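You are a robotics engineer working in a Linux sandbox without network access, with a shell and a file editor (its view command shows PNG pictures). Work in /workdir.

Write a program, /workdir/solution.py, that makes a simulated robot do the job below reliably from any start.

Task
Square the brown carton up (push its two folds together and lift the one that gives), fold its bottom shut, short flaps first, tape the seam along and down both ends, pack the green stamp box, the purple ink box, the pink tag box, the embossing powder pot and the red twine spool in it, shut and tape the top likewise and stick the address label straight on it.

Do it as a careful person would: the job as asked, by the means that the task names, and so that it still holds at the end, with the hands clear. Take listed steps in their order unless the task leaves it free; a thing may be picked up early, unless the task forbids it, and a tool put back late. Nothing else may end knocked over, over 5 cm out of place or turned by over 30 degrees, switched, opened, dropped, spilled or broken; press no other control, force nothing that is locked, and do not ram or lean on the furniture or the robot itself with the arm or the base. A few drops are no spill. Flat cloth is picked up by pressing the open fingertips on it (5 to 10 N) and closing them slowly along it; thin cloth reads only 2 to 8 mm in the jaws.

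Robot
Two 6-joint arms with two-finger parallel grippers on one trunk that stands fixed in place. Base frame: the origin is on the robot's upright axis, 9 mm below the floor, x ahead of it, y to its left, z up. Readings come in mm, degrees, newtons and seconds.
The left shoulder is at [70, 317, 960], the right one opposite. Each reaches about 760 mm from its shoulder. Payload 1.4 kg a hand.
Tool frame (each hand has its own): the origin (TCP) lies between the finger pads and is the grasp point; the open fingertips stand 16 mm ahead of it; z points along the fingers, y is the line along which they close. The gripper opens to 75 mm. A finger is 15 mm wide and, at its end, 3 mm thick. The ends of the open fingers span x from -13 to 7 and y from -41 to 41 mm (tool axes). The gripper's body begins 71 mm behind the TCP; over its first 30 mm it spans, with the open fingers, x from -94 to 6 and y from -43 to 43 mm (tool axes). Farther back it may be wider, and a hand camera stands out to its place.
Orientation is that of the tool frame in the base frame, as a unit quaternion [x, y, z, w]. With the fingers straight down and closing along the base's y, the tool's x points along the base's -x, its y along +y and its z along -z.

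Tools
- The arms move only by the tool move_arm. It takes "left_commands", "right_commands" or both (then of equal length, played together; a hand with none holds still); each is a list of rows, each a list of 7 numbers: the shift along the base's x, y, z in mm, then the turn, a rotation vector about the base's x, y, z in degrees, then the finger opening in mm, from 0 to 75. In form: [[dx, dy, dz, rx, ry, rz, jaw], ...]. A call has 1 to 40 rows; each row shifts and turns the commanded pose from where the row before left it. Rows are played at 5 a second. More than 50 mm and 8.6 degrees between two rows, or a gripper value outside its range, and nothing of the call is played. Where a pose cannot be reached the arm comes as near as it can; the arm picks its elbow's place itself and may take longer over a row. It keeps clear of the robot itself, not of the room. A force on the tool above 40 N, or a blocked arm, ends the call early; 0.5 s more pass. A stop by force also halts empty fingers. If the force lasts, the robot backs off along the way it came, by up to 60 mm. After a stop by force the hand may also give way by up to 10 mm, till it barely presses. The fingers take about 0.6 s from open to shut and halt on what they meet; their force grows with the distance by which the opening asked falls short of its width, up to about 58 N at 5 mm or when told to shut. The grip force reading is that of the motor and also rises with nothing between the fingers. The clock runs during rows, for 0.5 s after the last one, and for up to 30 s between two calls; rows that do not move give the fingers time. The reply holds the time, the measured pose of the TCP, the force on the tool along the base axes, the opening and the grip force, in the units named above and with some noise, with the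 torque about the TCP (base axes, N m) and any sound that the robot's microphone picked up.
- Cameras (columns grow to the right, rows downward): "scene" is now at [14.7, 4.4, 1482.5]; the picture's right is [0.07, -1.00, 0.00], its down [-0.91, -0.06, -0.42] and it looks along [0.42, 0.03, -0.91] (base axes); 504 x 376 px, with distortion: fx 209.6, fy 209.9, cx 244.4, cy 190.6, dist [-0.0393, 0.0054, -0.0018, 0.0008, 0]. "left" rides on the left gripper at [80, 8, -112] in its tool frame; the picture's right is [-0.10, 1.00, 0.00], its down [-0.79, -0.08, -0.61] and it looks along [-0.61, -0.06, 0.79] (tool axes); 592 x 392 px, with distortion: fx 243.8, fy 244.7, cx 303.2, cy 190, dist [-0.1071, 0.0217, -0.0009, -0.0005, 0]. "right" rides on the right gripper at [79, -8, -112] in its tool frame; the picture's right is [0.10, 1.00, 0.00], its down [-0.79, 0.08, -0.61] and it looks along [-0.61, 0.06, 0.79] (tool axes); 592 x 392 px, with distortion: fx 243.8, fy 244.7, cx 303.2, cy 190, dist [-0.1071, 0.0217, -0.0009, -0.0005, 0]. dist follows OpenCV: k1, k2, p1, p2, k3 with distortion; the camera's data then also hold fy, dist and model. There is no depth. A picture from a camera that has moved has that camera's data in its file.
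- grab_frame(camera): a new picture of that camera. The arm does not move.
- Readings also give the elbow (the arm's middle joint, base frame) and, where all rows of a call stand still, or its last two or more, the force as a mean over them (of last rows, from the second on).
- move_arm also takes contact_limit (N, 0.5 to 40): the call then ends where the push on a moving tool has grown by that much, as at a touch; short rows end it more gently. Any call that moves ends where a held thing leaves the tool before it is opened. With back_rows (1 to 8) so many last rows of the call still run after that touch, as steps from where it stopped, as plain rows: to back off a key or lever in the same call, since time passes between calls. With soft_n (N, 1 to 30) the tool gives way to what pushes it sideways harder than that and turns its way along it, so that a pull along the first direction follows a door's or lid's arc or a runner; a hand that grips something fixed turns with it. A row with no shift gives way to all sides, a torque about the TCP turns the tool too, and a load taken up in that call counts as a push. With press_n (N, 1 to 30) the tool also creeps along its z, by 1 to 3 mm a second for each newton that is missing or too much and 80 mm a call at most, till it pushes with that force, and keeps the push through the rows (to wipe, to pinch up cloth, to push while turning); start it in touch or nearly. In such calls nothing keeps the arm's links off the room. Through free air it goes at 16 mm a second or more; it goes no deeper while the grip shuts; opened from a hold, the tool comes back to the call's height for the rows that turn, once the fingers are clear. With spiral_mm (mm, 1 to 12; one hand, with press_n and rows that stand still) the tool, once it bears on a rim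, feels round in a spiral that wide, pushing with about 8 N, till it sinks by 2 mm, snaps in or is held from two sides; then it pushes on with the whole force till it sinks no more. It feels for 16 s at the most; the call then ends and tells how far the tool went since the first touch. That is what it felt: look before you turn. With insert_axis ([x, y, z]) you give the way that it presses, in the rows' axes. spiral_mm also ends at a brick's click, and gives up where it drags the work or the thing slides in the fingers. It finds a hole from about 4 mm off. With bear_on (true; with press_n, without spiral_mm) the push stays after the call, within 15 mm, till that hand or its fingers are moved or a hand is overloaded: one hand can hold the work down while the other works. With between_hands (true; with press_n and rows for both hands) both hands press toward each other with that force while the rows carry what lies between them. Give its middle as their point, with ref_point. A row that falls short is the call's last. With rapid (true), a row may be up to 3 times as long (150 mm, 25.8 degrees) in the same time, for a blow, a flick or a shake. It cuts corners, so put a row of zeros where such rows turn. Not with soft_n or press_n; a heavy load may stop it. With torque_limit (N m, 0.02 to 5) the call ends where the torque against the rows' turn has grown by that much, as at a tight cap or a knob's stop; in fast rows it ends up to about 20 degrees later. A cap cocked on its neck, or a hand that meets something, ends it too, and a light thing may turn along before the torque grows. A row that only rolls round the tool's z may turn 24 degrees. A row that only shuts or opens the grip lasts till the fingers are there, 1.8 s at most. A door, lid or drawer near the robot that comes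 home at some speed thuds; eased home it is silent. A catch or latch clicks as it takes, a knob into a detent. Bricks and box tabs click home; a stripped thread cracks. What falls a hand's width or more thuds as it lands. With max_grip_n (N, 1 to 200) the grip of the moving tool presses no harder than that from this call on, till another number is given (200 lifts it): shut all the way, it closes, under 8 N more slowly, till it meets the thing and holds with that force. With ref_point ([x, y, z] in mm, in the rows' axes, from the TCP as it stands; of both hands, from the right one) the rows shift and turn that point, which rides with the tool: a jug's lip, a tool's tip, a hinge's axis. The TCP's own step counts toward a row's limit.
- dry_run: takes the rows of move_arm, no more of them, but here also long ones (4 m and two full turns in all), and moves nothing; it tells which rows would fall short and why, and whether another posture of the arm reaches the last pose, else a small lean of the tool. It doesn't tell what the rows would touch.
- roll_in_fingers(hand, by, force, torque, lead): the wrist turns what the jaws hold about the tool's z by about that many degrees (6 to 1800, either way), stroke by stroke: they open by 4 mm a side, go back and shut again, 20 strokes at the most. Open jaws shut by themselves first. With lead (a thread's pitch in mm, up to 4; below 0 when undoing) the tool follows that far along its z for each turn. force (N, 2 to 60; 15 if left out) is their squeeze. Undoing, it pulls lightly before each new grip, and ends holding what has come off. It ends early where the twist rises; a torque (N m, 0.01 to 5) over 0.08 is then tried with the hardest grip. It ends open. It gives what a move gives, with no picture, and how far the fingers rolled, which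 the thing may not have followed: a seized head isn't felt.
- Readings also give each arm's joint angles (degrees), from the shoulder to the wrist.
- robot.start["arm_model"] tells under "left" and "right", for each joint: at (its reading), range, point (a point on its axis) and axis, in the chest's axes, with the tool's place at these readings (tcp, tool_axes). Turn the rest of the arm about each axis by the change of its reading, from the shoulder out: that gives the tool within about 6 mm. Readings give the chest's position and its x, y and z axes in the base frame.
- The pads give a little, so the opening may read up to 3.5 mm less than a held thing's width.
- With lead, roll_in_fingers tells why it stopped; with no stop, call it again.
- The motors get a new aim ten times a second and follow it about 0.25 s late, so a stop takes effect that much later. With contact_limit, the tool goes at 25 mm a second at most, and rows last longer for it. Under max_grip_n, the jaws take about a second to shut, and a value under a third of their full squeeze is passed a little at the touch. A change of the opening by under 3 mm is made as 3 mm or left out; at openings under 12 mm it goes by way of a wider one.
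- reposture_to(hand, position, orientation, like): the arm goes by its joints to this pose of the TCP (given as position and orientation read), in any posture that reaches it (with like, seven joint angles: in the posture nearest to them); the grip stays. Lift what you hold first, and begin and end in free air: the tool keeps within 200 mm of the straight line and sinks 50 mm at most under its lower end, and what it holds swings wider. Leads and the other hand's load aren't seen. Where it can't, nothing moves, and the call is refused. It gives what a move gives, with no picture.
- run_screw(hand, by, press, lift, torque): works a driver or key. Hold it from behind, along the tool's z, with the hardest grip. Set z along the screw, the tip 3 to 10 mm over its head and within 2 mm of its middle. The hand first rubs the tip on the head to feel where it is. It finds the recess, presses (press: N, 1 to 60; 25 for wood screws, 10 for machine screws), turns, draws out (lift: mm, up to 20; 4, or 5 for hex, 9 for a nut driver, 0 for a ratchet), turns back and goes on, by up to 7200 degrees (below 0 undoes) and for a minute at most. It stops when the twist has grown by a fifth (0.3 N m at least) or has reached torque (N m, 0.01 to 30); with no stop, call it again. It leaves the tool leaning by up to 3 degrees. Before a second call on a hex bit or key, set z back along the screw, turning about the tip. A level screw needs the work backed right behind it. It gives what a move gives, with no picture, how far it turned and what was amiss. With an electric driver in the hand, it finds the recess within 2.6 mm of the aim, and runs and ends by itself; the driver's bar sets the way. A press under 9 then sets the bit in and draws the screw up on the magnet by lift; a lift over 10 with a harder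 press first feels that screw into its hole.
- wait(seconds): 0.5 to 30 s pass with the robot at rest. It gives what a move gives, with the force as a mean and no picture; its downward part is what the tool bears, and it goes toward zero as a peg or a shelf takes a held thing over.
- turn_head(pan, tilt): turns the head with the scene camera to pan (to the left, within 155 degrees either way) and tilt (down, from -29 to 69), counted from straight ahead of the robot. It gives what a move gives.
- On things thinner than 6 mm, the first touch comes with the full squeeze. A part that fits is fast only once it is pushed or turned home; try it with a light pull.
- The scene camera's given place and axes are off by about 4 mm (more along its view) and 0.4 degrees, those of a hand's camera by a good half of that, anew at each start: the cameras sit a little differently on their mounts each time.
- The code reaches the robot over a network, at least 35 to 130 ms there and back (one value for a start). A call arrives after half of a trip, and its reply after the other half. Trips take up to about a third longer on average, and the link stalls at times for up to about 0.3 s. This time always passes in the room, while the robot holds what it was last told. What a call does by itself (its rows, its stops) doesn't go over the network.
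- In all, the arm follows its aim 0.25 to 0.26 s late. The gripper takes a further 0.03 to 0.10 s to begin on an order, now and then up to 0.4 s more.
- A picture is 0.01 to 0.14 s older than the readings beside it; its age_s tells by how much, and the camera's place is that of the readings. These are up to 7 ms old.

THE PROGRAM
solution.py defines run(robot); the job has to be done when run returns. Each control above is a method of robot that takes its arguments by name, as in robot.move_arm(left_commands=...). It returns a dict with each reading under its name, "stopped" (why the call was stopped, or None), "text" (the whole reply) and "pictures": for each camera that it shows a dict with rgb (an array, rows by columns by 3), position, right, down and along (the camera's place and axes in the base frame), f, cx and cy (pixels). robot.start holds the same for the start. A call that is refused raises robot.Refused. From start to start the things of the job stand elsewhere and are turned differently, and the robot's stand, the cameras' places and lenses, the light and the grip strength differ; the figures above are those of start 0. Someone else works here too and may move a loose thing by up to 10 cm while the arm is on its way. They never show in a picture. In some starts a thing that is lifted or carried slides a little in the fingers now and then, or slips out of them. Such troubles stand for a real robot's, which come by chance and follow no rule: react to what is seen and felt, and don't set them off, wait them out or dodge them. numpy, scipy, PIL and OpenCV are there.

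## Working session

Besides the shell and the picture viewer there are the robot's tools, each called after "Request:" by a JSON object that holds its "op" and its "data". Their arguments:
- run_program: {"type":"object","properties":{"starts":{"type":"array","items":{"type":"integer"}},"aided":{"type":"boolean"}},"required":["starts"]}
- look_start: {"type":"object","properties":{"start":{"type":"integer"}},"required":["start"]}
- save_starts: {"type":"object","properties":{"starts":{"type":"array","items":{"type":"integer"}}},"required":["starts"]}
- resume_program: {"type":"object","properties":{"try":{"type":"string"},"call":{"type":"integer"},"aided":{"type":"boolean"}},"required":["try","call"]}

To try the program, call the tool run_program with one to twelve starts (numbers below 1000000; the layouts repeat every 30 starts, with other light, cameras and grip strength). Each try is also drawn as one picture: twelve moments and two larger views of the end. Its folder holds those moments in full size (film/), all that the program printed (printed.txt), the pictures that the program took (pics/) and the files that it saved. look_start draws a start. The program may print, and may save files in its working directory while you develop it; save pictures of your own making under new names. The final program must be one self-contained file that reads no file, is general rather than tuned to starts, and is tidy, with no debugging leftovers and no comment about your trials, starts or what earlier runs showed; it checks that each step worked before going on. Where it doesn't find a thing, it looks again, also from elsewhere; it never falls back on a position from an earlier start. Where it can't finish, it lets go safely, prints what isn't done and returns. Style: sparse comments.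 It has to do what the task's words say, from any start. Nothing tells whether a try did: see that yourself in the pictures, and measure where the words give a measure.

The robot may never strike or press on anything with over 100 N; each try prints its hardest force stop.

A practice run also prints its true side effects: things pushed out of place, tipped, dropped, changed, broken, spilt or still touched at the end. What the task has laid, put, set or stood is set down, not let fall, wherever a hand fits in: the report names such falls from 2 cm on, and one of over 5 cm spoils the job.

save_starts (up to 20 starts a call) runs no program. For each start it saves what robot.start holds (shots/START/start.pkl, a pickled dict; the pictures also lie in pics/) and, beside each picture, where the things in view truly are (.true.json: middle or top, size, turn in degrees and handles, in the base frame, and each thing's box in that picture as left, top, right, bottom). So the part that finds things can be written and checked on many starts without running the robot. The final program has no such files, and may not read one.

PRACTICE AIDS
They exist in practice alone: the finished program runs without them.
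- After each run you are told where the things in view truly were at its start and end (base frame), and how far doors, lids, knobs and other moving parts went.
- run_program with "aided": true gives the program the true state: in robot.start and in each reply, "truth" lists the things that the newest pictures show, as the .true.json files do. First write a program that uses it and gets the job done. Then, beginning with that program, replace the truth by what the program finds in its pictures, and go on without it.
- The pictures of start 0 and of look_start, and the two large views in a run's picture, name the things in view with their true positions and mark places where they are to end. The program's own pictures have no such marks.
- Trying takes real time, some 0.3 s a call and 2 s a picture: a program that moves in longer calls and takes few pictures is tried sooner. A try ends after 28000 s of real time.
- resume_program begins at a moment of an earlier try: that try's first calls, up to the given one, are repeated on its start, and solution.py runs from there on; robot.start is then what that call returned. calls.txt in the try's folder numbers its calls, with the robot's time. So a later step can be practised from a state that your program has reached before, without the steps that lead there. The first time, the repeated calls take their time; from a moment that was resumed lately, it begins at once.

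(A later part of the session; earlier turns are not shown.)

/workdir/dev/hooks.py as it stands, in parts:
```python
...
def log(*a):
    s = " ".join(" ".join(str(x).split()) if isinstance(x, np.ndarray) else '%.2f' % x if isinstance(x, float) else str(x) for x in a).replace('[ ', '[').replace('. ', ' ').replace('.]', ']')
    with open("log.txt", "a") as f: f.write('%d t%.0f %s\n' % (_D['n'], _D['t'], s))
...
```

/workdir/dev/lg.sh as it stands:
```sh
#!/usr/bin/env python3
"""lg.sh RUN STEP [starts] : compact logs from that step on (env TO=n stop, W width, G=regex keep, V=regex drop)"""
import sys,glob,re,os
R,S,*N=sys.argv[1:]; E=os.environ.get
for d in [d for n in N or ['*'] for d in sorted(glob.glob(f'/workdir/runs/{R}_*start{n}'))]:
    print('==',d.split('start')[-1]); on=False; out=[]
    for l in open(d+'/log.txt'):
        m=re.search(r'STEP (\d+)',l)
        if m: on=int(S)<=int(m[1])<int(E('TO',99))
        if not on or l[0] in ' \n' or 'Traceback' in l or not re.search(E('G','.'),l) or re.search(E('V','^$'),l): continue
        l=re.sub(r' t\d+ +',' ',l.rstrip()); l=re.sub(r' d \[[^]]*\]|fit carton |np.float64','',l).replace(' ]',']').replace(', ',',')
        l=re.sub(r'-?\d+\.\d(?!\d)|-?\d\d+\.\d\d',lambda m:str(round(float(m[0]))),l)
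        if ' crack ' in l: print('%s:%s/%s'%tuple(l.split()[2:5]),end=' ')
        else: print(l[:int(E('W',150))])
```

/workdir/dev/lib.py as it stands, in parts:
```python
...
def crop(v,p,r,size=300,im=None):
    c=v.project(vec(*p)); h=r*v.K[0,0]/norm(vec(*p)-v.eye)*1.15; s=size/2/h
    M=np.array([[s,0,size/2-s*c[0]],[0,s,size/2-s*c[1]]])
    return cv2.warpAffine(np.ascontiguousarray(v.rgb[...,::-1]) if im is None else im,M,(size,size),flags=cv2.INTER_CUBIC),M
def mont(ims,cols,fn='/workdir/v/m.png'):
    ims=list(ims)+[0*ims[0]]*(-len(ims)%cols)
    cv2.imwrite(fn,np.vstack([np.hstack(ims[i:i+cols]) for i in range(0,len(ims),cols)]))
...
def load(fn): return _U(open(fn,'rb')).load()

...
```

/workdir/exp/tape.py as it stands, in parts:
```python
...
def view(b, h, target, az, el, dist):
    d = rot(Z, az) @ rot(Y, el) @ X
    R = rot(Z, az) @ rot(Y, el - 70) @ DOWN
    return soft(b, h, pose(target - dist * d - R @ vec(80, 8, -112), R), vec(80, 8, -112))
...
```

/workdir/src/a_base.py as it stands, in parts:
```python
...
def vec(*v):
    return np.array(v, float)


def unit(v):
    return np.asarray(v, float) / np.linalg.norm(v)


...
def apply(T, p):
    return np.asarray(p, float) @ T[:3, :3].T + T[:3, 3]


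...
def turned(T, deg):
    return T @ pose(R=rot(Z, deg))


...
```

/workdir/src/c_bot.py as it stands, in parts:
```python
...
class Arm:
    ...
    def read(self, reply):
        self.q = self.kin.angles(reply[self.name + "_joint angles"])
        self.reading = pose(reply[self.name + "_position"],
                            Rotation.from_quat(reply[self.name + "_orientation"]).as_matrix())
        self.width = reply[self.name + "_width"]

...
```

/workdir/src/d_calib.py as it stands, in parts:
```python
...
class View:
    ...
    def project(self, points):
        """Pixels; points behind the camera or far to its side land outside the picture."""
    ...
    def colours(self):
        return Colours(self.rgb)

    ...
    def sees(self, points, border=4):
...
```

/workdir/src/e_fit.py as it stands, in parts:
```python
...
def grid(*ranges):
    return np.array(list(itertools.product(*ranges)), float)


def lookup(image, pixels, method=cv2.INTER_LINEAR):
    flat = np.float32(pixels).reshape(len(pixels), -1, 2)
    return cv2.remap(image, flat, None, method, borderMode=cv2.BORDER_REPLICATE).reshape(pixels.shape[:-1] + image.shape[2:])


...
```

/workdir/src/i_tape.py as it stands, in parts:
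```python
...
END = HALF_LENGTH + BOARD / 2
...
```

Request:
{"op": "run_program", "data": {"starts": [27,42,43,47,50,51,53,54,55,56], "aided": true}}

```text
start 27: the program ran to its end; ended at 1135 s after 600 calls; force stops 0; side effects: none; picture: runs/073_start27/film.png
truly, at the start (base frame, mm): brown carton middle [433.0, -76.0, 752.0], turned -101.0 degrees; green stamp box middle [448.0, 135.0, 771.0], turned 122.0 degrees; brown carton inside top [390.0, -68.0, 828.0], turned -101.0 degrees; purple ink box middle [522.0, 182.0, 769.0], turned 122.0 degrees; pink tag box middle [598.0, 230.0, 767.0], turned 122.0 degrees; embossing powder pot middle [439.0, 227.0, 775.0], turned 122.0 degrees; red twine spool middle [520.0, 278.0, 776.0], turned 122.0 degrees; address label middle [292.0, -565.0, 825.0], turned -82.0 degrees; label feeder middle [318.0, -562.0, 787.0], turned -82.0 degrees; red tape gun middle [384.0, -397.0, 779.0], turned -13.0 degrees; brown carton right bottom flap middle [316.0, -237.0, 754.0], turned to -0.0 degrees (shut 90.0, open 0.0); brown carton right wall middle [400.0, -253.0, 754.0], turned to 2.0 degrees (shut 90.0, open 0.0); brown carton back bottom flap middle [318.0, -207.0, 761.0], turned to 0.0 degrees (shut 90.0, open 0.0); brown carton back wall middle [405.0, -223.0, 761.0], turned to 178.0 degrees (shut 90.0, open 0.0); brown carton back top flap middle [493.0, -240.0, 761.0], turned to 0.0 degrees (shut 90.0, open 0.0); order goods board middle [506.0, 215.0, 755.0], turned 122.0 degrees
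truly, at the end (base frame, mm): brown carton middle [545.0, -130.0, 802.0], turned -151.0 degrees; address label middle [526.0, -92.0, 855.0], turned -62.0 degrees
truly, parts that move: brown carton right bottom flap turns from 90 (shut) to 0 (open) degrees: -0 at the start, -0 to 100.1 on the way, 89.7 at the end; brown carton right wall turns from 90 (shut) to 0 (open) degrees: 2 at the start, 2 to 135 on the way, 89.7 at the end; brown carton back bottom flap turns from 90 (shut) to 0 (open) degrees: 0 at the start, -3.7 to 90.6 on the way, 89.9 at the end; brown carton back wall turns from 90 (shut) to 0 (open) degrees: 178 at the start, 45 to 178 on the way, 90.3 at the end; brown carton back top flap turns from 90 (shut) to 0 (open) degrees: 0 at the start, -1 to 90.5 on the way, 90 at the end; brown carton front bottom flap turns from 90 (shut) to 0 (open) degrees: 0 at the start, -2.6 to 90.3 on the way, 89.9 at the end; brown carton left bottom flap turns from 90 (shut) to 0 (open) degrees: 0 at the start, 0 to 104 on the way, 89.7 at the end; brown carton left wall turns from 90 (shut) to 0 (open) degrees: 2 at the start, 2 to 135 on the way, 89.7 at the end
reached 10 600 1134.1

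start 42: the program ran to its end; ended at 1128 s after 572 calls; force stops 0; side effects: none; picture: runs/073_start42/film.png
truly, at the start (base frame, mm): brown carton middle [476.0, 208.0, 732.0], turned -80.0 degrees; green stamp box middle [326.0, 531.0, 751.0], turned 49.0 degrees; brown carton inside top [432.0, 201.0, 809.0], turned -80.0 degrees; purple ink box middle [393.0, 473.0, 749.0], turned 49.0 degrees; pink tag box middle [460.0, 414.0, 747.0], turned 49.0 degrees; embossing powder pot middle [412.0, 565.0, 755.0], turned 49.0 degrees; red twine spool middle [483.0, 503.0, 756.0], turned 49.0 degrees; address label middle [621.0, -284.0, 805.0], turned -74.0 degrees; brown carton back bottom flap middle [414.0, 45.0, 741.0], turned to 0.0 degrees (shut 90.0, open 0.0); brown carton front bottom flap middle [388.0, 193.0, 732.0], turned to 0.0 degrees (shut 90.0, open 0.0); brown carton back wall middle [502.0, 61.0, 741.0], turned to 178.0 degrees (shut 90.0, open 0.0); brown carton left bottom flap middle [387.0, 223.0, 738.0], turned to 0.0 degrees (shut 90.0, open 0.0); order goods board middle [419.0, 498.0, 735.0], turned 49.0 degrees; brown carton left wall middle [471.0, 238.0, 738.0], turned to 2.0 degrees (shut 90.0, open 0.0); red tape gun middle [561.0, -108.0, 759.0], turned 16.0 degrees; brown carton back top flap middle [589.0, 76.0, 741.0], turned to 0.0 degrees (shut 90.0, open 0.0)
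truly, at the end (base frame, mm): brown carton middle [507.0, 12.0, 783.0], turned -146.0 degrees; address label middle [482.0, 50.0, 835.0], turned -55.0 degrees
truly, parts that move: brown carton back bottom flap turns from 90 (shut) to 0 (open) degrees: 0 at the start, -1.5 to 90.6 on the way, 89.9 at the end; brown carton front bottom flap turns from 90 (shut) to 0 (open) degrees: 0 at the start, -1.3 to 90.3 on the way, 89.9 at the end; brown carton back wall turns from 90 (shut) to 0 (open) degrees: 178 at the start, 45 to 178 on the way, 90.3 at the end; brown carton left bottom flap turns from 90 (shut) to 0 (open) degrees: 0 at the start, 0 to 99.7 on the way, 89.7 at the end; brown carton left wall turns from 90 (shut) to 0 (open) degrees: 2 at the start, 2 to 98.8 on the way, 89.7 at the end; brown carton back top flap turns from 90 (shut) to 0 (open) degrees: 0 at the start, -1.1 to 90.7 on the way, 89.9 at the end; brown carton left top flap turns from 90 (shut) to 0 (open) degrees: 0 at the start, -94.7 to 96.5 on the way, 89.7 at the end; brown carton right bottom flap turns from 90 (shut) to 0 (open) degrees: -0 at the start, -0 to 100.5 on the way, 89.7 at the end
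reached 10 572 1127.6

start 43: the program ran to its end; ended at 1155 s after 627 calls; force stops 0; side effects: none; picture: runs/073_start43/film.png
truly, at the start (base frame, mm): green stamp box middle [516.0, 579.0, 758.0], turned -13.0 degrees; brown carton inside top [474.0, 161.0, 816.0], turned -77.0 degrees; purple ink box middle [496.0, 493.0, 756.0], turned -13.0 degrees; pink tag box middle [476.0, 406.0, 754.0], turned -13.0 degrees; embossing powder pot middle [586.0, 520.0, 762.0], turned -13.0 degrees; red twine spool middle [565.0, 427.0, 763.0], turned -13.0 degrees; address label middle [623.0, -340.0, 812.0], turned -65.0 degrees; brown carton back bottom flap middle [464.0, 5.0, 748.0], turned to 0.0 degrees (shut 90.0, open 0.0); brown carton right bottom flap middle [474.0, -23.0, 742.0], turned to -0.0 degrees (shut 90.0, open 0.0); brown carton front bottom flap middle [431.0, 151.0, 739.0], turned to 0.0 degrees (shut 90.0, open 0.0); brown carton left bottom flap middle [428.0, 182.0, 745.0], turned to 0.0 degrees (shut 90.0, open 0.0); brown carton back wall middle [550.0, 25.0, 748.0], turned to 178.0 degrees (shut 90.0, open 0.0); brown carton left wall middle [511.0, 200.0, 745.0], turned to 2.0 degrees (shut 90.0, open 0.0); red tape gun middle [584.0, -149.0, 766.0], turned 2.0 degrees; brown carton back top flap middle [637.0, 44.0, 748.0], turned to 0.0 degrees (shut 90.0, open 0.0); brown carton front top flap middle [604.0, 190.0, 739.0], turned to 0.0 degrees (shut 90.0, open 0.0)
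truly, at the end (base frame, mm): brown carton middle [518.0, -44.0, 790.0], turned -148.0 degrees; address label middle [487.0, -11.0, 842.0], turned -58.0 degrees
truly, parts that move: brown carton back bottom flap turns from 90 (shut) to 0 (open) degrees: 0 at the start, -1.5 to 90.5 on the way, 90 at the end; brown carton right bottom flap turns from 90 (shut) to 0 (open) degrees: -0 at the start, -0 to 98.5 on the way, 89.7 at the end; brown carton front bottom flap turns from 90 (shut) to 0 (open) degrees: 0 at the start, -0.7 to 90.3 on the way, 90 at the end; brown carton left bottom flap turns from 90 (shut) to 0 (open) degrees: 0 at the start, 0 to 99.3 on the way, 89.7 at the end; brown carton back wall turns from 90 (shut) to 0 (open) degrees: 178 at the start, 45 to 178 on the way, 90.2 at the end; brown carton left wall turns from 90 (shut) to 0 (open) degrees: 2 at the start, 2 to 112 on the way, 89.8 at the end; brown carton back top flap turns from 90 (shut) to 0 (open) degrees: 0 at the start, -0.9 to 90.8 on the way, 90.1 at the end; brown carton front top flap turns from 90 (shut) to 0 (open) degrees: 0 at the start, -0.5 to 90.3 on the way, 90.1 at the end
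reached 10 627 1154.7

start 47: the program ran to its end; ended at 1496 s after 777 calls; force stops 0; side effects: tape gun is still touched; picture: runs/073_start47/film.png
truly, at the start (base frame, mm): green stamp box middle [250.0, 568.0, 762.0], turned 8.0 degrees; brown carton inside top [305.0, 191.0, 819.0], turned -102.0 degrees; purple ink box middle [263.0, 481.0, 760.0], turned 8.0 degrees; pink tag box middle [276.0, 392.0, 758.0], turned 8.0 degrees; embossing powder pot middle [337.0, 538.0, 766.0], turned 8.0 degrees; red twine spool middle [351.0, 444.0, 767.0], turned 8.0 degrees; address label middle [467.0, -315.0, 816.0], turned -102.0 degrees; brown carton back bottom flap middle [231.0, 53.0, 752.0], turned to 0.0 degrees (shut 90.0, open 0.0); brown carton back wall middle [318.0, 35.0, 752.0], turned to 178.0 degrees (shut 90.0, open 0.0); brown carton left bottom flap middle [271.0, 228.0, 749.0], turned to 0.0 degrees (shut 90.0, open 0.0); brown carton back top flap middle [405.0, 17.0, 752.0], turned to 0.0 degrees (shut 90.0, open 0.0); brown carton left wall middle [354.0, 211.0, 749.0], turned to 2.0 degrees (shut 90.0, open 0.0); order goods board middle [299.0, 482.0, 746.0], turned 8.0 degrees; brown carton front bottom flap middle [261.0, 200.0, 742.0], turned to 0.0 degrees (shut 90.0, open 0.0); brown carton left top flap middle [438.0, 194.0, 749.0], turned to 0.0 degrees (shut 90.0, open 0.0); red tape gun middle [409.0, -148.0, 770.0], turned 1.0 degrees
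truly, at the end (base frame, mm): brown carton middle [492.0, 12.0, 793.0], turned -136.0 degrees; address label middle [467.0, -315.0, 816.0], turned -102.0 degrees; red tape gun middle [406.0, -148.0, 857.0], turned 3.0 degrees; brown carton left top flap middle [487.0, 115.0, 840.0], turned to 89.7 degrees (shut 90.0, open 0.0); brown carton left wall middle [515.0, 141.0, 793.0], turned to 89.8 degrees (shut 90.0, open 0.0); brown carton right wall middle [361.0, -7.0, 793.0], turned to 89.8 degrees (shut 90.0, open 0.0); brown carton back top flap middle [411.0, 95.0, 844.0], turned to 90.0 degrees (shut 90.0, open 0.0); brown carton back wall middle [385.0, 122.0, 793.0], turned to 90.2 degrees (shut 90.0, open 0.0); brown carton right top flap middle [389.0, 19.0, 840.0], turned to 89.7 degrees (shut 90.0, open 0.0); brown carton front top flap middle [465.0, 39.0, 844.0], turned to 90.0 degrees (shut 90.0, open 0.0); label feeder middle [492.0, -320.0, 778.0], turned -102.0 degrees; brown carton right bottom flap middle [389.0, 19.0, 746.0], turned to 89.7 degrees (shut 90.0, open 0.0); brown carton back bottom flap middle [411.0, 95.0, 742.0], turned to 89.9 degrees (shut 90.0, open 0.0); carton leaflet middle [753.0, 138.0, 873.0], turned -89.0 degrees; order goods board middle [299.0, 482.0, 746.0], turned 8.0 degrees; yellow t-shirt middle [627.0, 605.0, 763.0], its own corners (two of the hem, then the upper outer ends) [[606.0, 555.0, 742.0], [568.0, 611.0, 742.0], [592.0, 649.0, 742.0], [704.0, 535.0, 742.0]], the middle of its top edge [616.0, 633.0, 771.0], 29% lying open
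truly, parts that move: brown carton back bottom flap turns from 90 (shut) to 0 (open) degrees: 0 at the start, -0.4 to 90.5 on the way, 89.9 at the end; brown carton back wall turns from 90 (shut) to 0 (open) degrees: 178 at the start, 45 to 178 on the way, 90.2 at the end; brown carton left bottom flap turns from 90 (shut) to 0 (open) degrees: 0 at the start, 0 to 96.4 on the way, 89.7 at the end; brown carton back top flap turns from 90 (shut) to 0 (open) degrees: 0 at the start, -1.4 to 90.7 on the way, 90 at the end; brown carton left wall turns from 90 (shut) to 0 (open) degrees: 2 at the start, 2 to 135 on the way, 89.8 at the end; brown carton front bottom flap turns from 90 (shut) to 0 (open) degrees: 0 at the start, -0.2 to 90.3 on the way, 89.9 at the end; brown carton left top flap turns from 90 (shut) to 0 (open) degrees: 0 at the start, -95.2 to 96 on the way, 89.7 at the end; brown carton front top flap turns from 90 (shut) to 0 (open) degrees: 0 at the start, -0.3 to 90.3 on the way, 90 at the end
FAILED 8 777 Failed('the tape does not stick')

start 50: the program ran to its end; ended at 1135 s after 572 calls; force stops 0; side effects: none; picture: runs/073_start50/film.png
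truly, at the start (base frame, mm): brown carton middle [415.0, 203.0, 750.0], turned -60.0 degrees; green stamp box middle [517.0, 477.0, 769.0], turned -91.0 degrees; brown carton inside top [376.0, 180.0, 826.0], turned -60.0 degrees; purple ink box middle [429.0, 478.0, 767.0], turned -91.0 degrees; pink tag box middle [339.0, 479.0, 765.0], turned -91.0 degrees; embossing powder pot middle [475.0, 396.0, 773.0], turned -91.0 degrees; red twine spool middle [380.0, 397.0, 774.0], turned -91.0 degrees; address label middle [474.0, -327.0, 823.0], turned -70.0 degrees; brown carton back bottom flap middle [414.0, 28.0, 759.0], turned to 0.0 degrees (shut 90.0, open 0.0); brown carton front bottom flap middle [338.0, 158.0, 750.0], turned to 0.0 degrees (shut 90.0, open 0.0); brown carton left bottom flap middle [326.0, 186.0, 756.0], turned to 0.0 degrees (shut 90.0, open 0.0); brown carton back wall middle [491.0, 73.0, 759.0], turned to 178.0 degrees (shut 90.0, open 0.0); brown carton left wall middle [399.0, 229.0, 756.0], turned to 2.0 degrees (shut 90.0, open 0.0); order goods board middle [425.0, 442.0, 753.0], turned -91.0 degrees; red tape gun middle [516.0, -134.0, 777.0], turned 0.0 degrees; brown carton back top flap middle [567.0, 118.0, 759.0], turned to 0.0 degrees (shut 90.0, open 0.0)
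truly, at the end (base frame, mm): brown carton middle [502.0, -3.0, 800.0], turned -146.0 degrees; address label middle [478.0, 38.0, 853.0], turned -56.0 degrees; brown carton back top flap middle [437.0, 93.0, 851.0], turned to 90.1 degrees (shut 90.0, open 0.0); brown carton right top flap middle [402.0, 23.0, 847.0], turned to 89.8 degrees (shut 90.0, open 0.0)
truly, parts that move: brown carton back bottom flap turns from 90 (shut) to 0 (open) degrees: 0 at the start, -1.5 to 90.6 on the way, 89.9 at the end; brown carton front bottom flap turns from 90 (shut) to 0 (open) degrees: 0 at the start, -1 to 90.3 on the way, 89.9 at the end; brown carton left bottom flap turns from 90 (shut) to 0 (open) degrees: 0 at the start, 0 to 99.9 on the way, 89.7 at the end; brown carton back wall turns from 90 (shut) to 0 (open) degrees: 178 at the start, 45 to 178 on the way, 90.2 at the end; brown carton left wall turns from 90 (shut) to 0 (open) degrees: 2 at the start, 2 to 111.8 on the way, 89.8 at the end; brown carton back top flap turns from 90 (shut) to 0 (open) degrees: 0 at the start, -1 to 90.7 on the way, 90.1 at the end; brown carton left top flap turns from 90 (shut) to 0 (open) degrees: 0 at the start, -95.4 to 96.8 on the way, 89.8 at the end; brown carton front top flap turns from 90 (shut) to 0 (open) degrees: 0 at the start, -0.4 to 90.3 on the way, 90.1 at the end
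reached 10 572 1134.1

start 51: the program ran to its end; ended at 1153 s after 598 calls; force stops 0; side effects: none; picture: runs/073_start51/film.png
truly, at the start (base frame, mm): brown carton middle [409.0, -39.0, 738.0], turned -98.0 degrees; green stamp box middle [493.0, 349.0, 757.0], turned -43.0 degrees; brown carton inside top [365.0, -33.0, 814.0], turned -98.0 degrees; purple ink box middle [433.0, 285.0, 755.0], turned -43.0 degrees; pink tag box middle [371.0, 220.0, 753.0], turned -43.0 degrees; embossing powder pot middle [524.0, 263.0, 761.0], turned -43.0 degrees; red twine spool middle [459.0, 193.0, 762.0], turned -43.0 degrees; brown carton front bottom flap middle [321.0, -27.0, 738.0], turned to 0.0 degrees (shut 90.0, open 0.0); brown carton left bottom flap middle [329.0, 2.0, 744.0], turned to 0.0 degrees (shut 90.0, open 0.0); brown carton back bottom flap middle [301.0, -176.0, 747.0], turned to 0.0 degrees (shut 90.0, open 0.0); brown carton left wall middle [413.0, -9.0, 744.0], turned to 2.0 degrees (shut 90.0, open 0.0); brown carton back wall middle [389.0, -188.0, 747.0], turned to 178.0 degrees (shut 90.0, open 0.0); brown carton left top flap middle [498.0, -21.0, 744.0], turned to 0.0 degrees (shut 90.0, open 0.0); brown carton front top flap middle [497.0, -51.0, 738.0], turned to 0.0 degrees (shut 90.0, open 0.0); brown carton back top flap middle [477.0, -200.0, 747.0], turned to 0.0 degrees (shut 90.0, open 0.0); red tape gun middle [392.0, -358.0, 765.0], turned -20.0 degrees
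truly, at the end (base frame, mm): brown carton middle [539.0, -101.0, 789.0], turned -150.0 degrees; address label middle [516.0, -61.0, 841.0], turned -60.0 degrees
truly, parts that move: brown carton front bottom flap turns from 90 (shut) to 0 (open) degrees: 0 at the start, -1.2 to 90.3 on the way, 89.9 at the end; brown carton left bottom flap turns from 90 (shut) to 0 (open) degrees: 0 at the start, 0 to 95.4 on the way, 89.7 at the end; brown carton back bottom flap turns from 90 (shut) to 0 (open) degrees: 0 at the start, -1.7 to 90.4 on the way, 89.9 at the end; brown carton left wall turns from 90 (shut) to 0 (open) degrees: 2 at the start, 2 to 111.1 on the way, 89.8 at the end; brown carton back wall turns from 90 (shut) to 0 (open) degrees: 178 at the start, 45 to 178 on the way, 90.2 at the end; brown carton left top flap turns from 90 (shut) to 0 (open) degrees: 0 at the start, -93.1 to 98.3 on the way, 89.8 at the end; brown carton front top flap turns from 90 (shut) to 0 (open) degrees: 0 at the start, -0.3 to 90.3 on the way, 90.1 at the end; brown carton back top flap turns from 90 (shut) to 0 (open) degrees: 0 at the start, -1.2 to 90.8 on the way, 90.1 at the end
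reached 10 598 1152.7

start 53: the program ran to its end; ended at 1131 s after 585 calls; force stops 0; side effects: none; picture: runs/073_start53/film.png
truly, at the start (base frame, mm): brown carton middle [413.0, 216.0, 741.0], turned -67.0 degrees; green stamp box middle [441.0, 412.0, 761.0], turned -172.0 degrees; brown carton inside top [373.0, 198.0, 818.0], turned -67.0 degrees; purple ink box middle [429.0, 499.0, 759.0], turned -172.0 degrees; pink tag box middle [417.0, 589.0, 757.0], turned -172.0 degrees; embossing powder pot middle [354.0, 443.0, 765.0], turned -172.0 degrees; red twine spool middle [341.0, 537.0, 766.0], turned -172.0 degrees; address label middle [570.0, -276.0, 815.0], turned -61.0 degrees; order goods board middle [393.0, 499.0, 745.0], turned -172.0 degrees; brown carton back bottom flap middle [391.0, 43.0, 750.0], turned to 0.0 degrees (shut 90.0, open 0.0); brown carton front bottom flap middle [332.0, 181.0, 741.0], turned to 0.0 degrees (shut 90.0, open 0.0); brown carton left bottom flap middle [324.0, 210.0, 748.0], turned to 0.0 degrees (shut 90.0, open 0.0); brown carton left wall middle [402.0, 243.0, 748.0], turned to 2.0 degrees (shut 90.0, open 0.0); brown carton back wall middle [473.0, 78.0, 750.0], turned to 178.0 degrees (shut 90.0, open 0.0); brown carton left top flap middle [480.0, 277.0, 748.0], turned to 0.0 degrees (shut 90.0, open 0.0); red tape gun middle [481.0, -89.0, 769.0], turned 5.0 degrees
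truly, at the end (base frame, mm): brown carton middle [486.0, 59.0, 792.0], turned -142.0 degrees; address label middle [461.0, 97.0, 845.0], turned -52.0 degrees; brown carton right top flap middle [384.0, 78.0, 839.0], turned to 89.8 degrees (shut 90.0, open 0.0); brown carton back top flap middle [415.0, 151.0, 843.0], turned to 90.1 degrees (shut 90.0, open 0.0)
truly, parts that move: brown carton back bottom flap turns from 90 (shut) to 0 (open) degrees: 0 at the start, -1.4 to 90.5 on the way, 89.9 at the end; brown carton front bottom flap turns from 90 (shut) to 0 (open) degrees: 0 at the start, -1.1 to 90.3 on the way, 89.9 at the end; brown carton left bottom flap turns from 90 (shut) to 0 (open) degrees: 0 at the start, 0 to 98.2 on the way, 89.7 at the end; brown carton left wall turns from 90 (shut) to 0 (open) degrees: 2 at the start, 2 to 104.7 on the way, 89.8 at the end; brown carton back wall turns from 90 (shut) to 0 (open) degrees: 178 at the start, 45 to 178 on the way, 90.2 at the end; brown carton left top flap turns from 90 (shut) to 0 (open) degrees: 0 at the start, -99.1 to 97.4 on the way, 89.8 at the end; brown carton front top flap turns from 90 (shut) to 0 (open) degrees: 0 at the start, 0 to 90.3 on the way, 90.1 at the end; brown carton back top flap turns from 90 (shut) to 0 (open) degrees: 0 at the start, -1.3 to 90.8 on the way, 90.1 at the end
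reached 10 585 1130.0

start 54: the program ran to its end; ended at 519 s after 272 calls; force stops 4, the hardest at 40 N; side effects: none; picture: runs/073_start54/film.png
truly, at the start (base frame, mm): green stamp box middle [395.0, 324.0, 762.0], turned 125.0 degrees; brown carton inside top [488.0, 153.0, 819.0], turned -82.0 degrees; purple ink box middle [467.0, 375.0, 760.0], turned 125.0 degrees; pink tag box middle [540.0, 428.0, 758.0], turned 125.0 degrees; embossing powder pot middle [382.0, 415.0, 766.0], turned 125.0 degrees; red twine spool middle [459.0, 471.0, 767.0], turned 125.0 degrees; address label middle [668.0, -333.0, 816.0], turned -83.0 degrees; brown carton back bottom flap middle [464.0, -2.0, 752.0], turned to 0.0 degrees (shut 90.0, open 0.0); brown carton right bottom flap middle [472.0, -31.0, 745.0], turned to -0.0 degrees (shut 90.0, open 0.0); brown carton front bottom flap middle [444.0, 147.0, 743.0], turned to 0.0 degrees (shut 90.0, open 0.0); brown carton left bottom flap middle [443.0, 177.0, 749.0], turned to 0.0 degrees (shut 90.0, open 0.0); brown carton back wall middle [552.0, 10.0, 752.0], turned to 178.0 degrees (shut 90.0, open 0.0); brown carton left wall middle [528.0, 189.0, 749.0], turned to 2.0 degrees (shut 90.0, open 0.0); order goods board middle [449.0, 407.0, 746.0], turned 125.0 degrees; brown carton back top flap middle [640.0, 23.0, 752.0], turned to 0.0 degrees (shut 90.0, open 0.0); red tape gun middle [606.0, -149.0, 770.0], turned 4.0 degrees
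truly, at the end (base frame, mm): brown carton middle [401.0, 125.0, 743.0], turned -70.0 degrees; green stamp box middle [385.0, 351.0, 762.0], turned 119.0 degrees; brown carton inside top [359.0, 109.0, 819.0], turned -70.0 degrees; purple ink box middle [462.0, 394.0, 760.0], turned 119.0 degrees; pink tag box middle [541.0, 437.0, 758.0], turned 119.0 degrees; embossing powder pot middle [382.0, 443.0, 766.0], turned 119.0 degrees; red twine spool middle [465.0, 489.0, 767.0], turned 119.0 degrees; address label middle [668.0, -333.0, 816.0], turned -83.0 degrees
truly, parts that move: brown carton back bottom flap turns from 90 (shut) to 0 (open) degrees: 0 at the start, 0 to 0.1 on the way, 0.1 at the end; brown carton right bottom flap turns from 90 (shut) to 0 (open) degrees: -0 at the start, -0.2 to 0.1 on the way, -0.1 at the end; brown carton front bottom flap turns from 90 (shut) to 0 (open) degrees: 0 at the start, 0 to 0.8 on the way, 0.4 at the end; brown carton left bottom flap turns from 90 (shut) to 0 (open) degrees: 0 at the start, -0.1 to 0 on the way, -0.1 at the end; brown carton back wall turns from 90 (shut) to 0 (open) degrees: 178 at the start, 129.2 to 178 on the way, 170.7 at the end; brown carton left wall turns from 90 (shut) to 0 (open) degrees: 2 at the start, 2 to 50.8 on the way, 9.3 at the end; brown carton back top flap turns from 90 (shut) to 0 (open) degrees: 0 at the start, 0 to 0.1 on the way, 0.1 at the end; brown carton left top flap turns from 90 (shut) to 0 (open) degrees: 0 at the start, -0.2 to 0.1 on the way, -0.2 at the end
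FAILED 1 272 Failed('the carton does not open')

start 55: the program ran to its end; ended at 1146 s after 592 calls; force stops 0; side effects: none; picture: runs/073_start55/film.png
truly, at the start (base frame, mm): green stamp box middle [323.0, 593.0, 768.0], turned 62.0 degrees; brown carton inside top [426.0, 272.0, 826.0], turned -68.0 degrees; purple ink box middle [401.0, 552.0, 766.0], turned 62.0 degrees; pink tag box middle [480.0, 510.0, 764.0], turned 62.0 degrees; embossing powder pot middle [398.0, 646.0, 772.0], turned 62.0 degrees; red twine spool middle [482.0, 602.0, 773.0], turned 62.0 degrees; address label middle [622.0, -203.0, 822.0], turned -82.0 degrees; brown carton back bottom flap middle [443.0, 117.0, 758.0], turned to 0.0 degrees (shut 90.0, open 0.0); brown carton right bottom flap middle [458.0, 90.0, 752.0], turned to -0.0 degrees (shut 90.0, open 0.0); brown carton front bottom flap middle [385.0, 255.0, 749.0], turned to 0.0 degrees (shut 90.0, open 0.0); brown carton left bottom flap middle [378.0, 285.0, 755.0], turned to 0.0 degrees (shut 90.0, open 0.0); brown carton back wall middle [525.0, 151.0, 758.0], turned to 178.0 degrees (shut 90.0, open 0.0); order goods board middle [421.0, 582.0, 752.0], turned 62.0 degrees; red tape gun middle [564.0, -64.0, 776.0], turned 11.0 degrees; brown carton left wall middle [456.0, 317.0, 755.0], turned to 2.0 degrees (shut 90.0, open 0.0); brown carton back top flap middle [607.0, 184.0, 758.0], turned to 0.0 degrees (shut 90.0, open 0.0)
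truly, at the end (base frame, mm): brown carton middle [504.0, 58.0, 800.0], turned -141.0 degrees; address label middle [476.0, 93.0, 852.0], turned -49.0 degrees; brown carton right top flap middle [402.0, 74.0, 847.0], turned to 89.8 degrees (shut 90.0, open 0.0); brown carton back top flap middle [431.0, 147.0, 850.0], turned to 90.1 degrees (shut 90.0, open 0.0)
truly, parts that move: brown carton back bottom flap turns from 90 (shut) to 0 (open) degrees: 0 at the start, 0 to 90.5 on the way, 89.9 at the end; brown carton right bottom flap turns from 90 (shut) to 0 (open) degrees: -0 at the start, -0 to 97.7 on the way, 89.7 at the end; brown carton front bottom flap turns from 90 (shut) to 0 (open) degrees: 0 at the start, -0.4 to 90.3 on the way, 89.9 at the end; brown carton left bottom flap turns from 90 (shut) to 0 (open) degrees: 0 at the start, 0 to 97.6 on the way, 89.7 at the end; brown carton back wall turns from 90 (shut) to 0 (open) degrees: 178 at the start, 45 to 178 on the way, 90.2 at the end; brown carton left wall turns from 90 (shut) to 0 (open) degrees: 2 at the start, 2 to 135 on the way, 89.8 at the end; brown carton back top flap turns from 90 (shut) to 0 (open) degrees: 0 at the start, 0 to 90.9 on the way, 90.1 at the end; brown carton left top flap turns from 90 (shut) to 0 (open) degrees: 0 at the start, -96.8 to 98.4 on the way, 89.8 at the end
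reached 10 592 1145.4

start 56: the program ran to its end; ended at 476 s after 237 calls; force stops 0; side effects: none; picture: runs/073_start56/film.png
truly, at the start (base frame, mm): brown carton middle [426.0, 127.0, 747.0], turned -91.0 degrees; green stamp box middle [287.0, 346.0, 766.0], turned 115.0 degrees; brown carton inside top [382.0, 128.0, 824.0], turned -91.0 degrees; purple ink box middle [367.0, 383.0, 764.0], turned 115.0 degrees; pink tag box middle [449.0, 420.0, 762.0], turned 115.0 degrees; embossing powder pot middle [291.0, 438.0, 770.0], turned 115.0 degrees; red twine spool middle [378.0, 477.0, 771.0], turned 115.0 degrees; address label middle [578.0, -385.0, 821.0], turned -60.0 degrees; brown carton back bottom flap middle [334.0, -21.0, 756.0], turned to 0.0 degrees (shut 90.0, open 0.0); order goods board middle [356.0, 417.0, 750.0], turned 115.0 degrees; brown carton back wall middle [423.0, -23.0, 756.0], turned to 178.0 degrees (shut 90.0, open 0.0); brown carton front bottom flap middle [337.0, 129.0, 747.0], turned to 0.0 degrees (shut 90.0, open 0.0); brown carton left bottom flap middle [342.0, 159.0, 754.0], turned to 0.0 degrees (shut 90.0, open 0.0); brown carton left wall middle [427.0, 157.0, 754.0], turned to 2.0 degrees (shut 90.0, open 0.0); brown carton back top flap middle [512.0, -25.0, 756.0], turned to 0.0 degrees (shut 90.0, open 0.0); brown carton front top flap middle [515.0, 125.0, 747.0], turned to 0.0 degrees (shut 90.0, open 0.0)
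truly, at the end (base frame, mm): brown carton middle [422.0, 97.0, 872.0], turned -147.0 degrees; green stamp box middle [287.0, 346.0, 766.0], turned 115.0 degrees; brown carton inside top [464.0, 33.0, 916.0], turned -147.0 degrees; purple ink box middle [367.0, 383.0, 764.0], turned 115.0 degrees; pink tag box middle [449.0, 420.0, 762.0], turned 115.0 degrees; embossing powder pot middle [291.0, 438.0, 770.0], turned 115.0 degrees; red twine spool middle [378.0, 477.0, 771.0], turned 115.0 degrees; address label middle [578.0, -385.0, 821.0], turned -60.0 degrees; red tape gun middle [500.0, -207.0, 774.0], turned 16.0 degrees; brown carton left bottom flap middle [521.0, 70.0, 919.0], turned to 89.8 degrees (shut 90.0, open 0.0); brown carton left wall middle [553.0, 91.0, 872.0], turned to 89.8 degrees (shut 90.0, open 0.0); brown carton front bottom flap middle [443.0, 65.0, 923.0], turned to 90.0 degrees (shut 90.0, open 0.0); brown carton back wall middle [505.0, -32.0, 872.0], turned to 90.2 degrees (shut 90.0, open 0.0); label feeder middle [601.0, -372.0, 783.0], turned -60.0 degrees; brown carton back bottom flap middle [485.0, 0.0, 922.0], turned to 90.1 degrees (shut 90.0, open 0.0); brown carton back top flap middle [505.0, -31.0, 783.0], turned to 0.4 degrees (shut 90.0, open 0.0)
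truly, parts that move: brown carton back bottom flap turns from 90 (shut) to 0 (open) degrees: 0 at the start, -0.8 to 90.4 on the way, 90.1 at the end; brown carton back wall turns from 90 (shut) to 0 (open) degrees: 178 at the start, 45 to 178 on the way, 90.2 at the end; brown carton front bottom flap turns from 90 (shut) to 0 (open) degrees: 0 at the start, -1.1 to 90.3 on the way, 90 at the end; brown carton left bottom flap turns from 90 (shut) to 0 (open) degrees: 0 at the start, 0 to 94.4 on the way, 89.8 at the end; brown carton left wall turns from 90 (shut) to 0 (open) degrees: 2 at the start, 2 to 109.1 on the way, 89.8 at the end; brown carton back top flap turns from 90 (shut) to 0 (open) degrees: 0 at the start, -1.2 to 1.1 on the way, 0.4 at the end; brown carton front top flap turns from 90 (shut) to 0 (open) degrees: 0 at the start, 0 to 4 on the way, 1 at the end; brown carton left top flap turns from 90 (shut) to 0 (open) degrees: 0 at the start, 0 to 0 on the way, 0 at the end
FAILED 4 237 Failed('the tape gun slipped out of the fingers')
```

```bash
cd /workdir; V="STEP|heard|NO 0.[012]" W=170 dev/lg.sh 073 4 56
```

```text
== 56
126 place 0.00 [0 0 0 0]
128 ok 0.78 [462 26 743 88 -1 88 46 100 46] BB=41 FB=45 LB=87 RB=86
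131 clamp [2 111 2] [3 -111 0]
133 ok 0.78 [450 28 743 46 -1 87 45 100 42] [465,27,916] -134 BB=41 FB=45 LB=86 RB=86
135 ok 0.76 [450 28 743 46 -1 86 45 100 42] [465,27,916] -134 BB=41 FB=45 LB=86 RB=86
138 clamp [1 78 1] [-4 -79 -2]
140 ok 0.71 [452 25 743 30 1 85 43 100 41] [470,26,916] -150 BB=41 FB=44 LB=86 RB=86
143 fit tape gun ok 0.55 [391 -242 770 15] [([405,-242,774],15)]
150 gauge 0.63 [-1 -1 0 1 0 1]
153 ok 0.73 [453 25 742 30 0 84 44 100 40] [470,26,916] -150 BB=41 FB=44 LB=86 RB=86
155 gauge 0.50 [1 0 0 0 -1 -1]
156 holder [-76 -34 9]
159 tack [74 -6 9] rip
161 end [-97 -6 11]
164 ok 0.61 [452 24 744 31 0 89 89 89 90] [470,25,916] -150 BB=90 FB=90 FT=1
165 gauge 0.50 [0 -0 -3 -1 2 0]
168 wall (-58,30,7) [-122 -0 -57] [111 -1 -32] rip,rip
169 wall (-58,56,0) [-124 1 -58] [116 -2 -27] rip,ripsnap
173 ok 0.77 [452 26 742 31 0 89 78 89 87] [468,26,916] -149 BB=90 FB=90
174 taped 1.00 [65 62 62 61 61 61 60 60 60 59 59 57 57 57 57 57 58 60]
174 taped 1.00 [13 12 13 13 13 14 17]
174 TROUBLE the tape does not stick
177 ok 0.80 [451 26 742 31 0 89 79 89 89] [468,26,916] -149 BB=90 FB=90
179 gauge 0.57 [0 0 2 -1 -2 1]
182 tack [64 -3 8] rip,ripsnaprip,rip
183 end [-101 -2 10]
186 ok 0.61 [451 26 744 31 0 89 88 89 88] [468,26,916] -149 BB=90 FB=90
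187 gauge 0.49 [0 0 -2 0 2 -0]
190 wall (-58,30,7) [-122 1 -59] [112 -1 -32] rip,rip
191 wall (-58,56,0) [-123 2 -58] [116 -1 -30] rip,ripsnap
195 ok 0.76 [452 28 741 32 0 89 78 89 85] [467,29,916] -148 BB=90 FB=90
196 taped 1.00 [65 63 63 62 60 60 60 60 58 58 58 57 57 57 57 57 56 56]
196 taped 1.00 [11 11 11 11 11 12 14]
196 TROUBLE the tape does not stick
199 ok 0.79 [451 28 742 32 0 89 79 89 86] [467,29,916] -148 BB=90 FB=90
201 gauge 0.59 [0 0 2 -1 -1 0]
204 tack [63 -1 9] rip,ripsnaprip,rip
205 end [-101 2 12]
208 ok 0.60 [450 28 744 32 0 89 88 89 89] [467,29,916] -148 BB=90 FB=90
209 gauge 0.49 [0 0 -2 0 2 0]
212 wall (-58,30,7) [-122 1 -60] [110 0 -35] rip,rip
213 wall (-58,56,0) [-124 1 -57] [115 -1 -28] rip,ripsnap
217 ok 0.75 [450 30 742 32 0 89 77 89 86] [466,30,916] -148 BB=90 FB=90
218 taped 1.00 [65 63 63 62 61 61 60 59 58 58 58 58 57 57 56 57 57 56]
218 taped 1.00 [12 11 11 11 11 12 17]
218 TROUBLE the tape does not stick
221 ok 0.79 [450 30 742 32 0 89 77 89 86] [466,30,916] -148 BB=90 FB=90
223 gauge 0.56 [0 0 1 1 2 0]
226 tack [61 -2 8] rip,ripsnaprip,rip
227 end [-102 -3 11]
230 ok 0.60 [449 29 744 32 0 89 88 89 88] [466,30,916] -148 BB=90 FB=90
231 gauge 0.48 [0 -0 -2 0 1 -0]
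234 wall (-58,30,7) [-123 1 -58] [111 0 -36] rip,rip
235 wall (-58,56,0) [-126 3 -62] [116 0 -29] rip,ripsnap
237 TROUBLE the tape gun slipped out of the fingers
<run_path>.Failed: the tape gun slipped out of the fingers
```

```bash
cd /workdir && G="taped|TROUBLE|gauge|wall \(-58, 30" W=170 dev/lg.sh 073 8 47 | head -40
```

```text
== 47
533 gauge 0.71 [-2 -1 -3 0 -1 0]
538 gauge 0.51 [-1 0 3 0 0 0]
548 gauge 0.52 [-4 0 -2 0 0 -1]
551 wall (-58,30,7) [-119 0 -54] [111 2 -31] rip,rip,rip
557 taped 1.00 [62 60 59 59 58 57 56 56 56 56 54 54 54 53 53 53 52 52]
557 taped 1.00 [9 9 9 10 11 15 21]
557 TROUBLE the tape does not stick
562 gauge 0.55 [3 0 2 0 -0 0]
570 gauge 0.52 [-2 -0 -2 0 -1 -1]
573 wall (-58,30,7) [-121 2 -55] [110 3 -32] rip,rip,rip
579 taped 1.00 [63 60 60 59 58 58 57 56 56 55 54 54 53 53 53 52 52 52]
579 taped 1.00 [8 8 8 9 10 15 21]
579 TROUBLE the tape does not stick
584 gauge 0.57 [2 0 1 0 1 1]
592 gauge 0.51 [-1 -0 -1 0 -1 -1]
595 wall (-58,30,7) [-70 -15 8] [88 -2 -33] rip,rip,snap
601 taped 1.00 [65 63 62 61 60 59 58 58 57 57 56 56 55 55 54 52 52 52]
601 taped 1.00 [5 5 7 8 11 16 23]
601 TROUBLE the tape does not stick
604 gauge 0.72 [3 0 -2 0 1 0]
627 gauge 0.67 [2 -1 0 0 0 1]
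632 gauge 0.53 [1 0 0 0 -1 0]
640 gauge 0.51 [-3 0 -1 -1 0 -1]
643 wall (-58,30,7) [-120 0 -55] [111 1 -32] rip,rip,rip,snap,rip
649 taped 1.00 [61 60 59 58 56 57 56 56 55 55 55 54 54 53 53 52 53 53]
649 taped 1.00 [15 15 16 15 17 20 25]
652 gauge 0.67 [2 -1 -1 2 0 0]
689 gauge 0.64 [0 -1 0 -1 0 1]
694 gauge 0.53 [0 0 1 -1 1 2]
702 gauge 0.51 [-3 0 1 -1 -2 0]
705 wall (-58,30,7) [-122 0 -58] [112 2 -33] rip,rip,rip,snap,rip
711 taped 1.00 [62 60 59 58 57 57 57 56 55 55 55 54 53 52 53 52 51 52 53 54]
711 taped 1.00 [9 9 9 10 12 16 23]
711 TROUBLE the tape does not stick
716 gauge 0.54 [2 0 0 1 0 0]
724 gauge 0.48 [-1 0 0 0 -1 0]
727 wall (-58,30,7) [-125 3 -58] [114 0 -31] rip,rip,rip,rip,snap,rip
733 taped 1.00 [61 59 58 58 58 57 56 56 55 54 54 54 54 53 53 52 52 52 53 54]
733 taped 1.00 [12 12 12 13 17 23 30]
```

```bash
cd /workdir && ls runs/073_start56/pics | sed -n 1,3p; grep -n "grab_frame" runs/073_start56/calls.txt | sed -n '1,2p'; cat > dev/t63.py <<'E'
exec(open('/workdir/dev/lib.py').read())
ims=[]
for fn in '073_start56/f173','073_start47/f556','073_start47/f710','073_start50/f172':
    fs=glob.glob(f'runs/{fn}_carton.pkl')
    if not fs: print(fn); continue
    th,before,views,a,kw=load(fs[0])
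    F=th.frame; F[2,3]=th.rim
    p=min([apply(F,(s*END,0,-25)) for s in (1,-1)],key=lambda p:p[0])
    ims.append(crop(views[0],p,90,400)[0])
    print(fn,'view angle to wall',np.degrees(np.arcsin(abs(unit(views[0].eye-p)@F[:3,0]))))
mont(ims,len(ims))
E
OMP_NUM_THREADS=1 python3 dev/t63.py; grep -h "taped" runs/07*/log.txt runs/066*/log.txt | awk 'NF<13' | cut -d[ -f2 | awk '{printf "%d/%d ", $1,$4}'
```

```text
000_left.json
000_left.png
000_right.json
3:3 5.3 s grab_frame
4:4 5.4 s grab_frame
073_start56/f173 view angle to wall 23.08703693193034
073_start47/f556 view angle to wall 20.64047225202987
073_start47/f710 view angle to wall 19.83842511659536
073_start50/f172
39/35 38/34 38/36 33/31 58/66 57/62 53/58 49/54 29/32 29/31 33/33 33/29 14/13 13/13 13/12 15/15 17/16 9/9 7/9 5/8 14/15 8/10 12/13 13/14 8/10 37/40 37/40 35/35 35/34 44/45 44/45 42/44 37/38 45/46 43/46 31/33 37/42 51/53 51/54 52/57 48/55 12/13 10/10 11/11 33/34 33/35 28/31 29/30 32/34 35/36 36/36 31/31 45/45 47/45 40/39 40/43 57/62 56/60 57/61 56/60 58/63 55/58 53/60 21/0 13/9 23/32 34/35 47/52 48/50 42/49 44/45 21/19 23/22 22/18 20/18 
```

View /workdir/v/m.png

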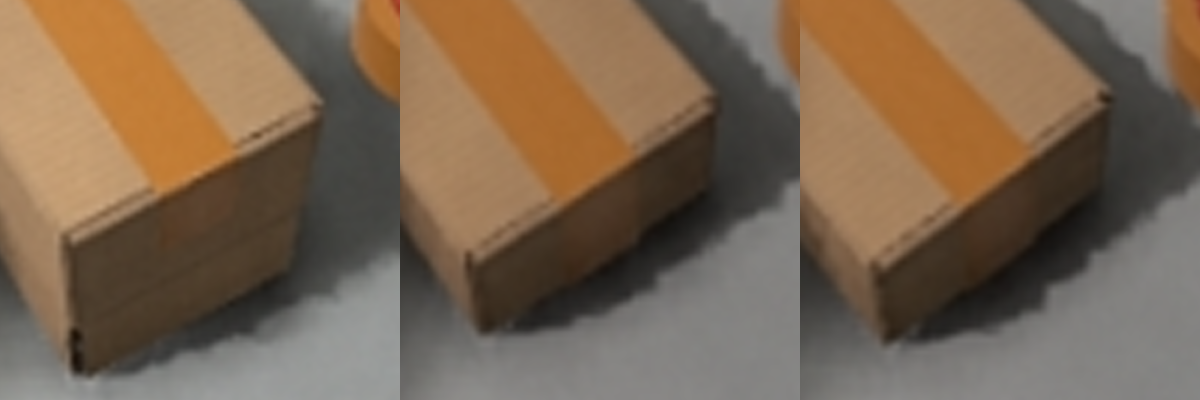

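```bash
cd /workdir && cat > dev/t64.py <<'E'
exec(open('/workdir/dev/lib.py').read())
import re
def gain(view,F,seam,offs):
    points = apply(F, seam[:, None] + grid([0], offs, [0]))
    g = lookup(cv2.GaussianBlur(np.float32(view.colours.strength),(0,0),.8), view.project(points)) @ vec(1, 1, -1, -1) / 2
    seen = view.sees(points).all(1)
    return g[seen]
wall=grid([-END], [0], range(-45, -10, 5))
for d in sorted(glob.glob('runs/06[236]_*')+glob.glob('runs/073*')):
    L=open(d+'/log.txt').read().split('\n'); out=[]; last=None
    for i,l in enumerate(L):
        if 'fit carton ok' in l:
            n=int(l.split()[0]); kind='T' if 'taped' in L[i+1] else 'b' if 'fit tape gun' in L[i+1] or 'shift gun' in L[i+1] else None
            if not kind: continue
            th,before,views,a,kw=load(f'{d}/f{n:03d}_carton.pkl')
            F=th.frame; F[2,3]=th.rim
            if F[0,0]<0: F=turned(F,180)
            g=gain(views[0],F,wall,(-14,14,-36,36))
            if len(g)>3: out.append('%s%d'%(kind,round(100*np.percentile(g,30))))
    print(d[5:],*out)
E
OMP_NUM_THREADS=1 python3 dev/t64.py 2>&1 | tail -40
```

```text
Traceback (most recent call last):
  File "/workdir/dev/t64.py", line 16, in <module>
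    F=th.frame; F[2,3]=th.rim
                       ^^^^^^
AttributeError: 'Thing' object has no attribute 'rim'
```

```bash
cd /workdir && sed -i "s/            F=th.frame; F/            if n<100: continue\n            F=th.frame; F/" dev/t64.py; OMP_NUM_THREADS=1 python3 dev/t64.py 2>&1 | tail -40
```

```text
062_start27 b0 T35 b0 T35 b1 T31 T35 b3 T33
062_start28 b-2 T30 b-1 T33 b0 T26 b6 T21
062_start29
062_start30
062_start33 b-1 T40 b-1 T45
062_start34 b0 T47 b0 T47 b1 T39 b6 T38
062_start35 b0 T39 b0 T38
062_start36 b-1 T40 b-1 T31 b0 T38 b2 T32
062_start61 b0 T53 b-1 T36 b2 T46 b7 T41
062_start67
063_start27 b0 T36 b0 T34 b1 T35 b3
063_start28 b-2 T28 b-1 T30 b1 T24 b5 T21
063_start29 b-1 T33 b0 T33
063_start30 b-1 T42 b-1 T42 b0 T38 b3 T36
063_start33 b-1 T44 b0 T42 b1 T36 b4 T33
063_start35 b0 T37 b1 T40 b1 T29 b1 T30
063_start38 b0 T45 b0 T42 b1 T44 b4 T42
063_start67 b-1 T65 b1 T63 b-1 T30 b5 T32
066_start29 b0 T32 b0 T34 b1 T29 b5 T27
066_start39 b0 T34 b1 T35 b1 T34 b5 T30
066_start40 b0 T42 b1 T44 b2 T38 b5 T39
066_start41 b0 T55 b0 T54 b3 T53 b5 T54
066_start42 b0 T61 b0 T55 b1 T56 b4 T4 T9
066_start43 b0 T28 b1 T33
066_start44 b-2 T48 b0 T44 b1 T42 b6 T43
066_start45 b1 T21 b-1 T20 b3 T19 b6 T20
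073_start27 b0 T36 b0 T35 b1 T34 b4 T31
073_start42 b-1 T61 b0 T60 b1 T53 b3 T49
073_start43 b-1 T28 b0 T30 b1 T31 b4 T30
073_start47 b0 T14 T14 T14 T15 b0 T18 b2 T10 T9 T7 b23 T14 b6 T9 T13 T14 T11
073_start50 b-1 T40 b-2 T38 b0 T34 b4 T34
073_start51 b0 T42 b1 T41 b2 T37 b5 T34
073_start53 b0 T45 b-1 T43 b-1 T32 b6 T36
073_start54
073_start55 b0 T49 b-1 T51 b5 T55 b2 T47
073_start56 b0 T13 T10 T11
```

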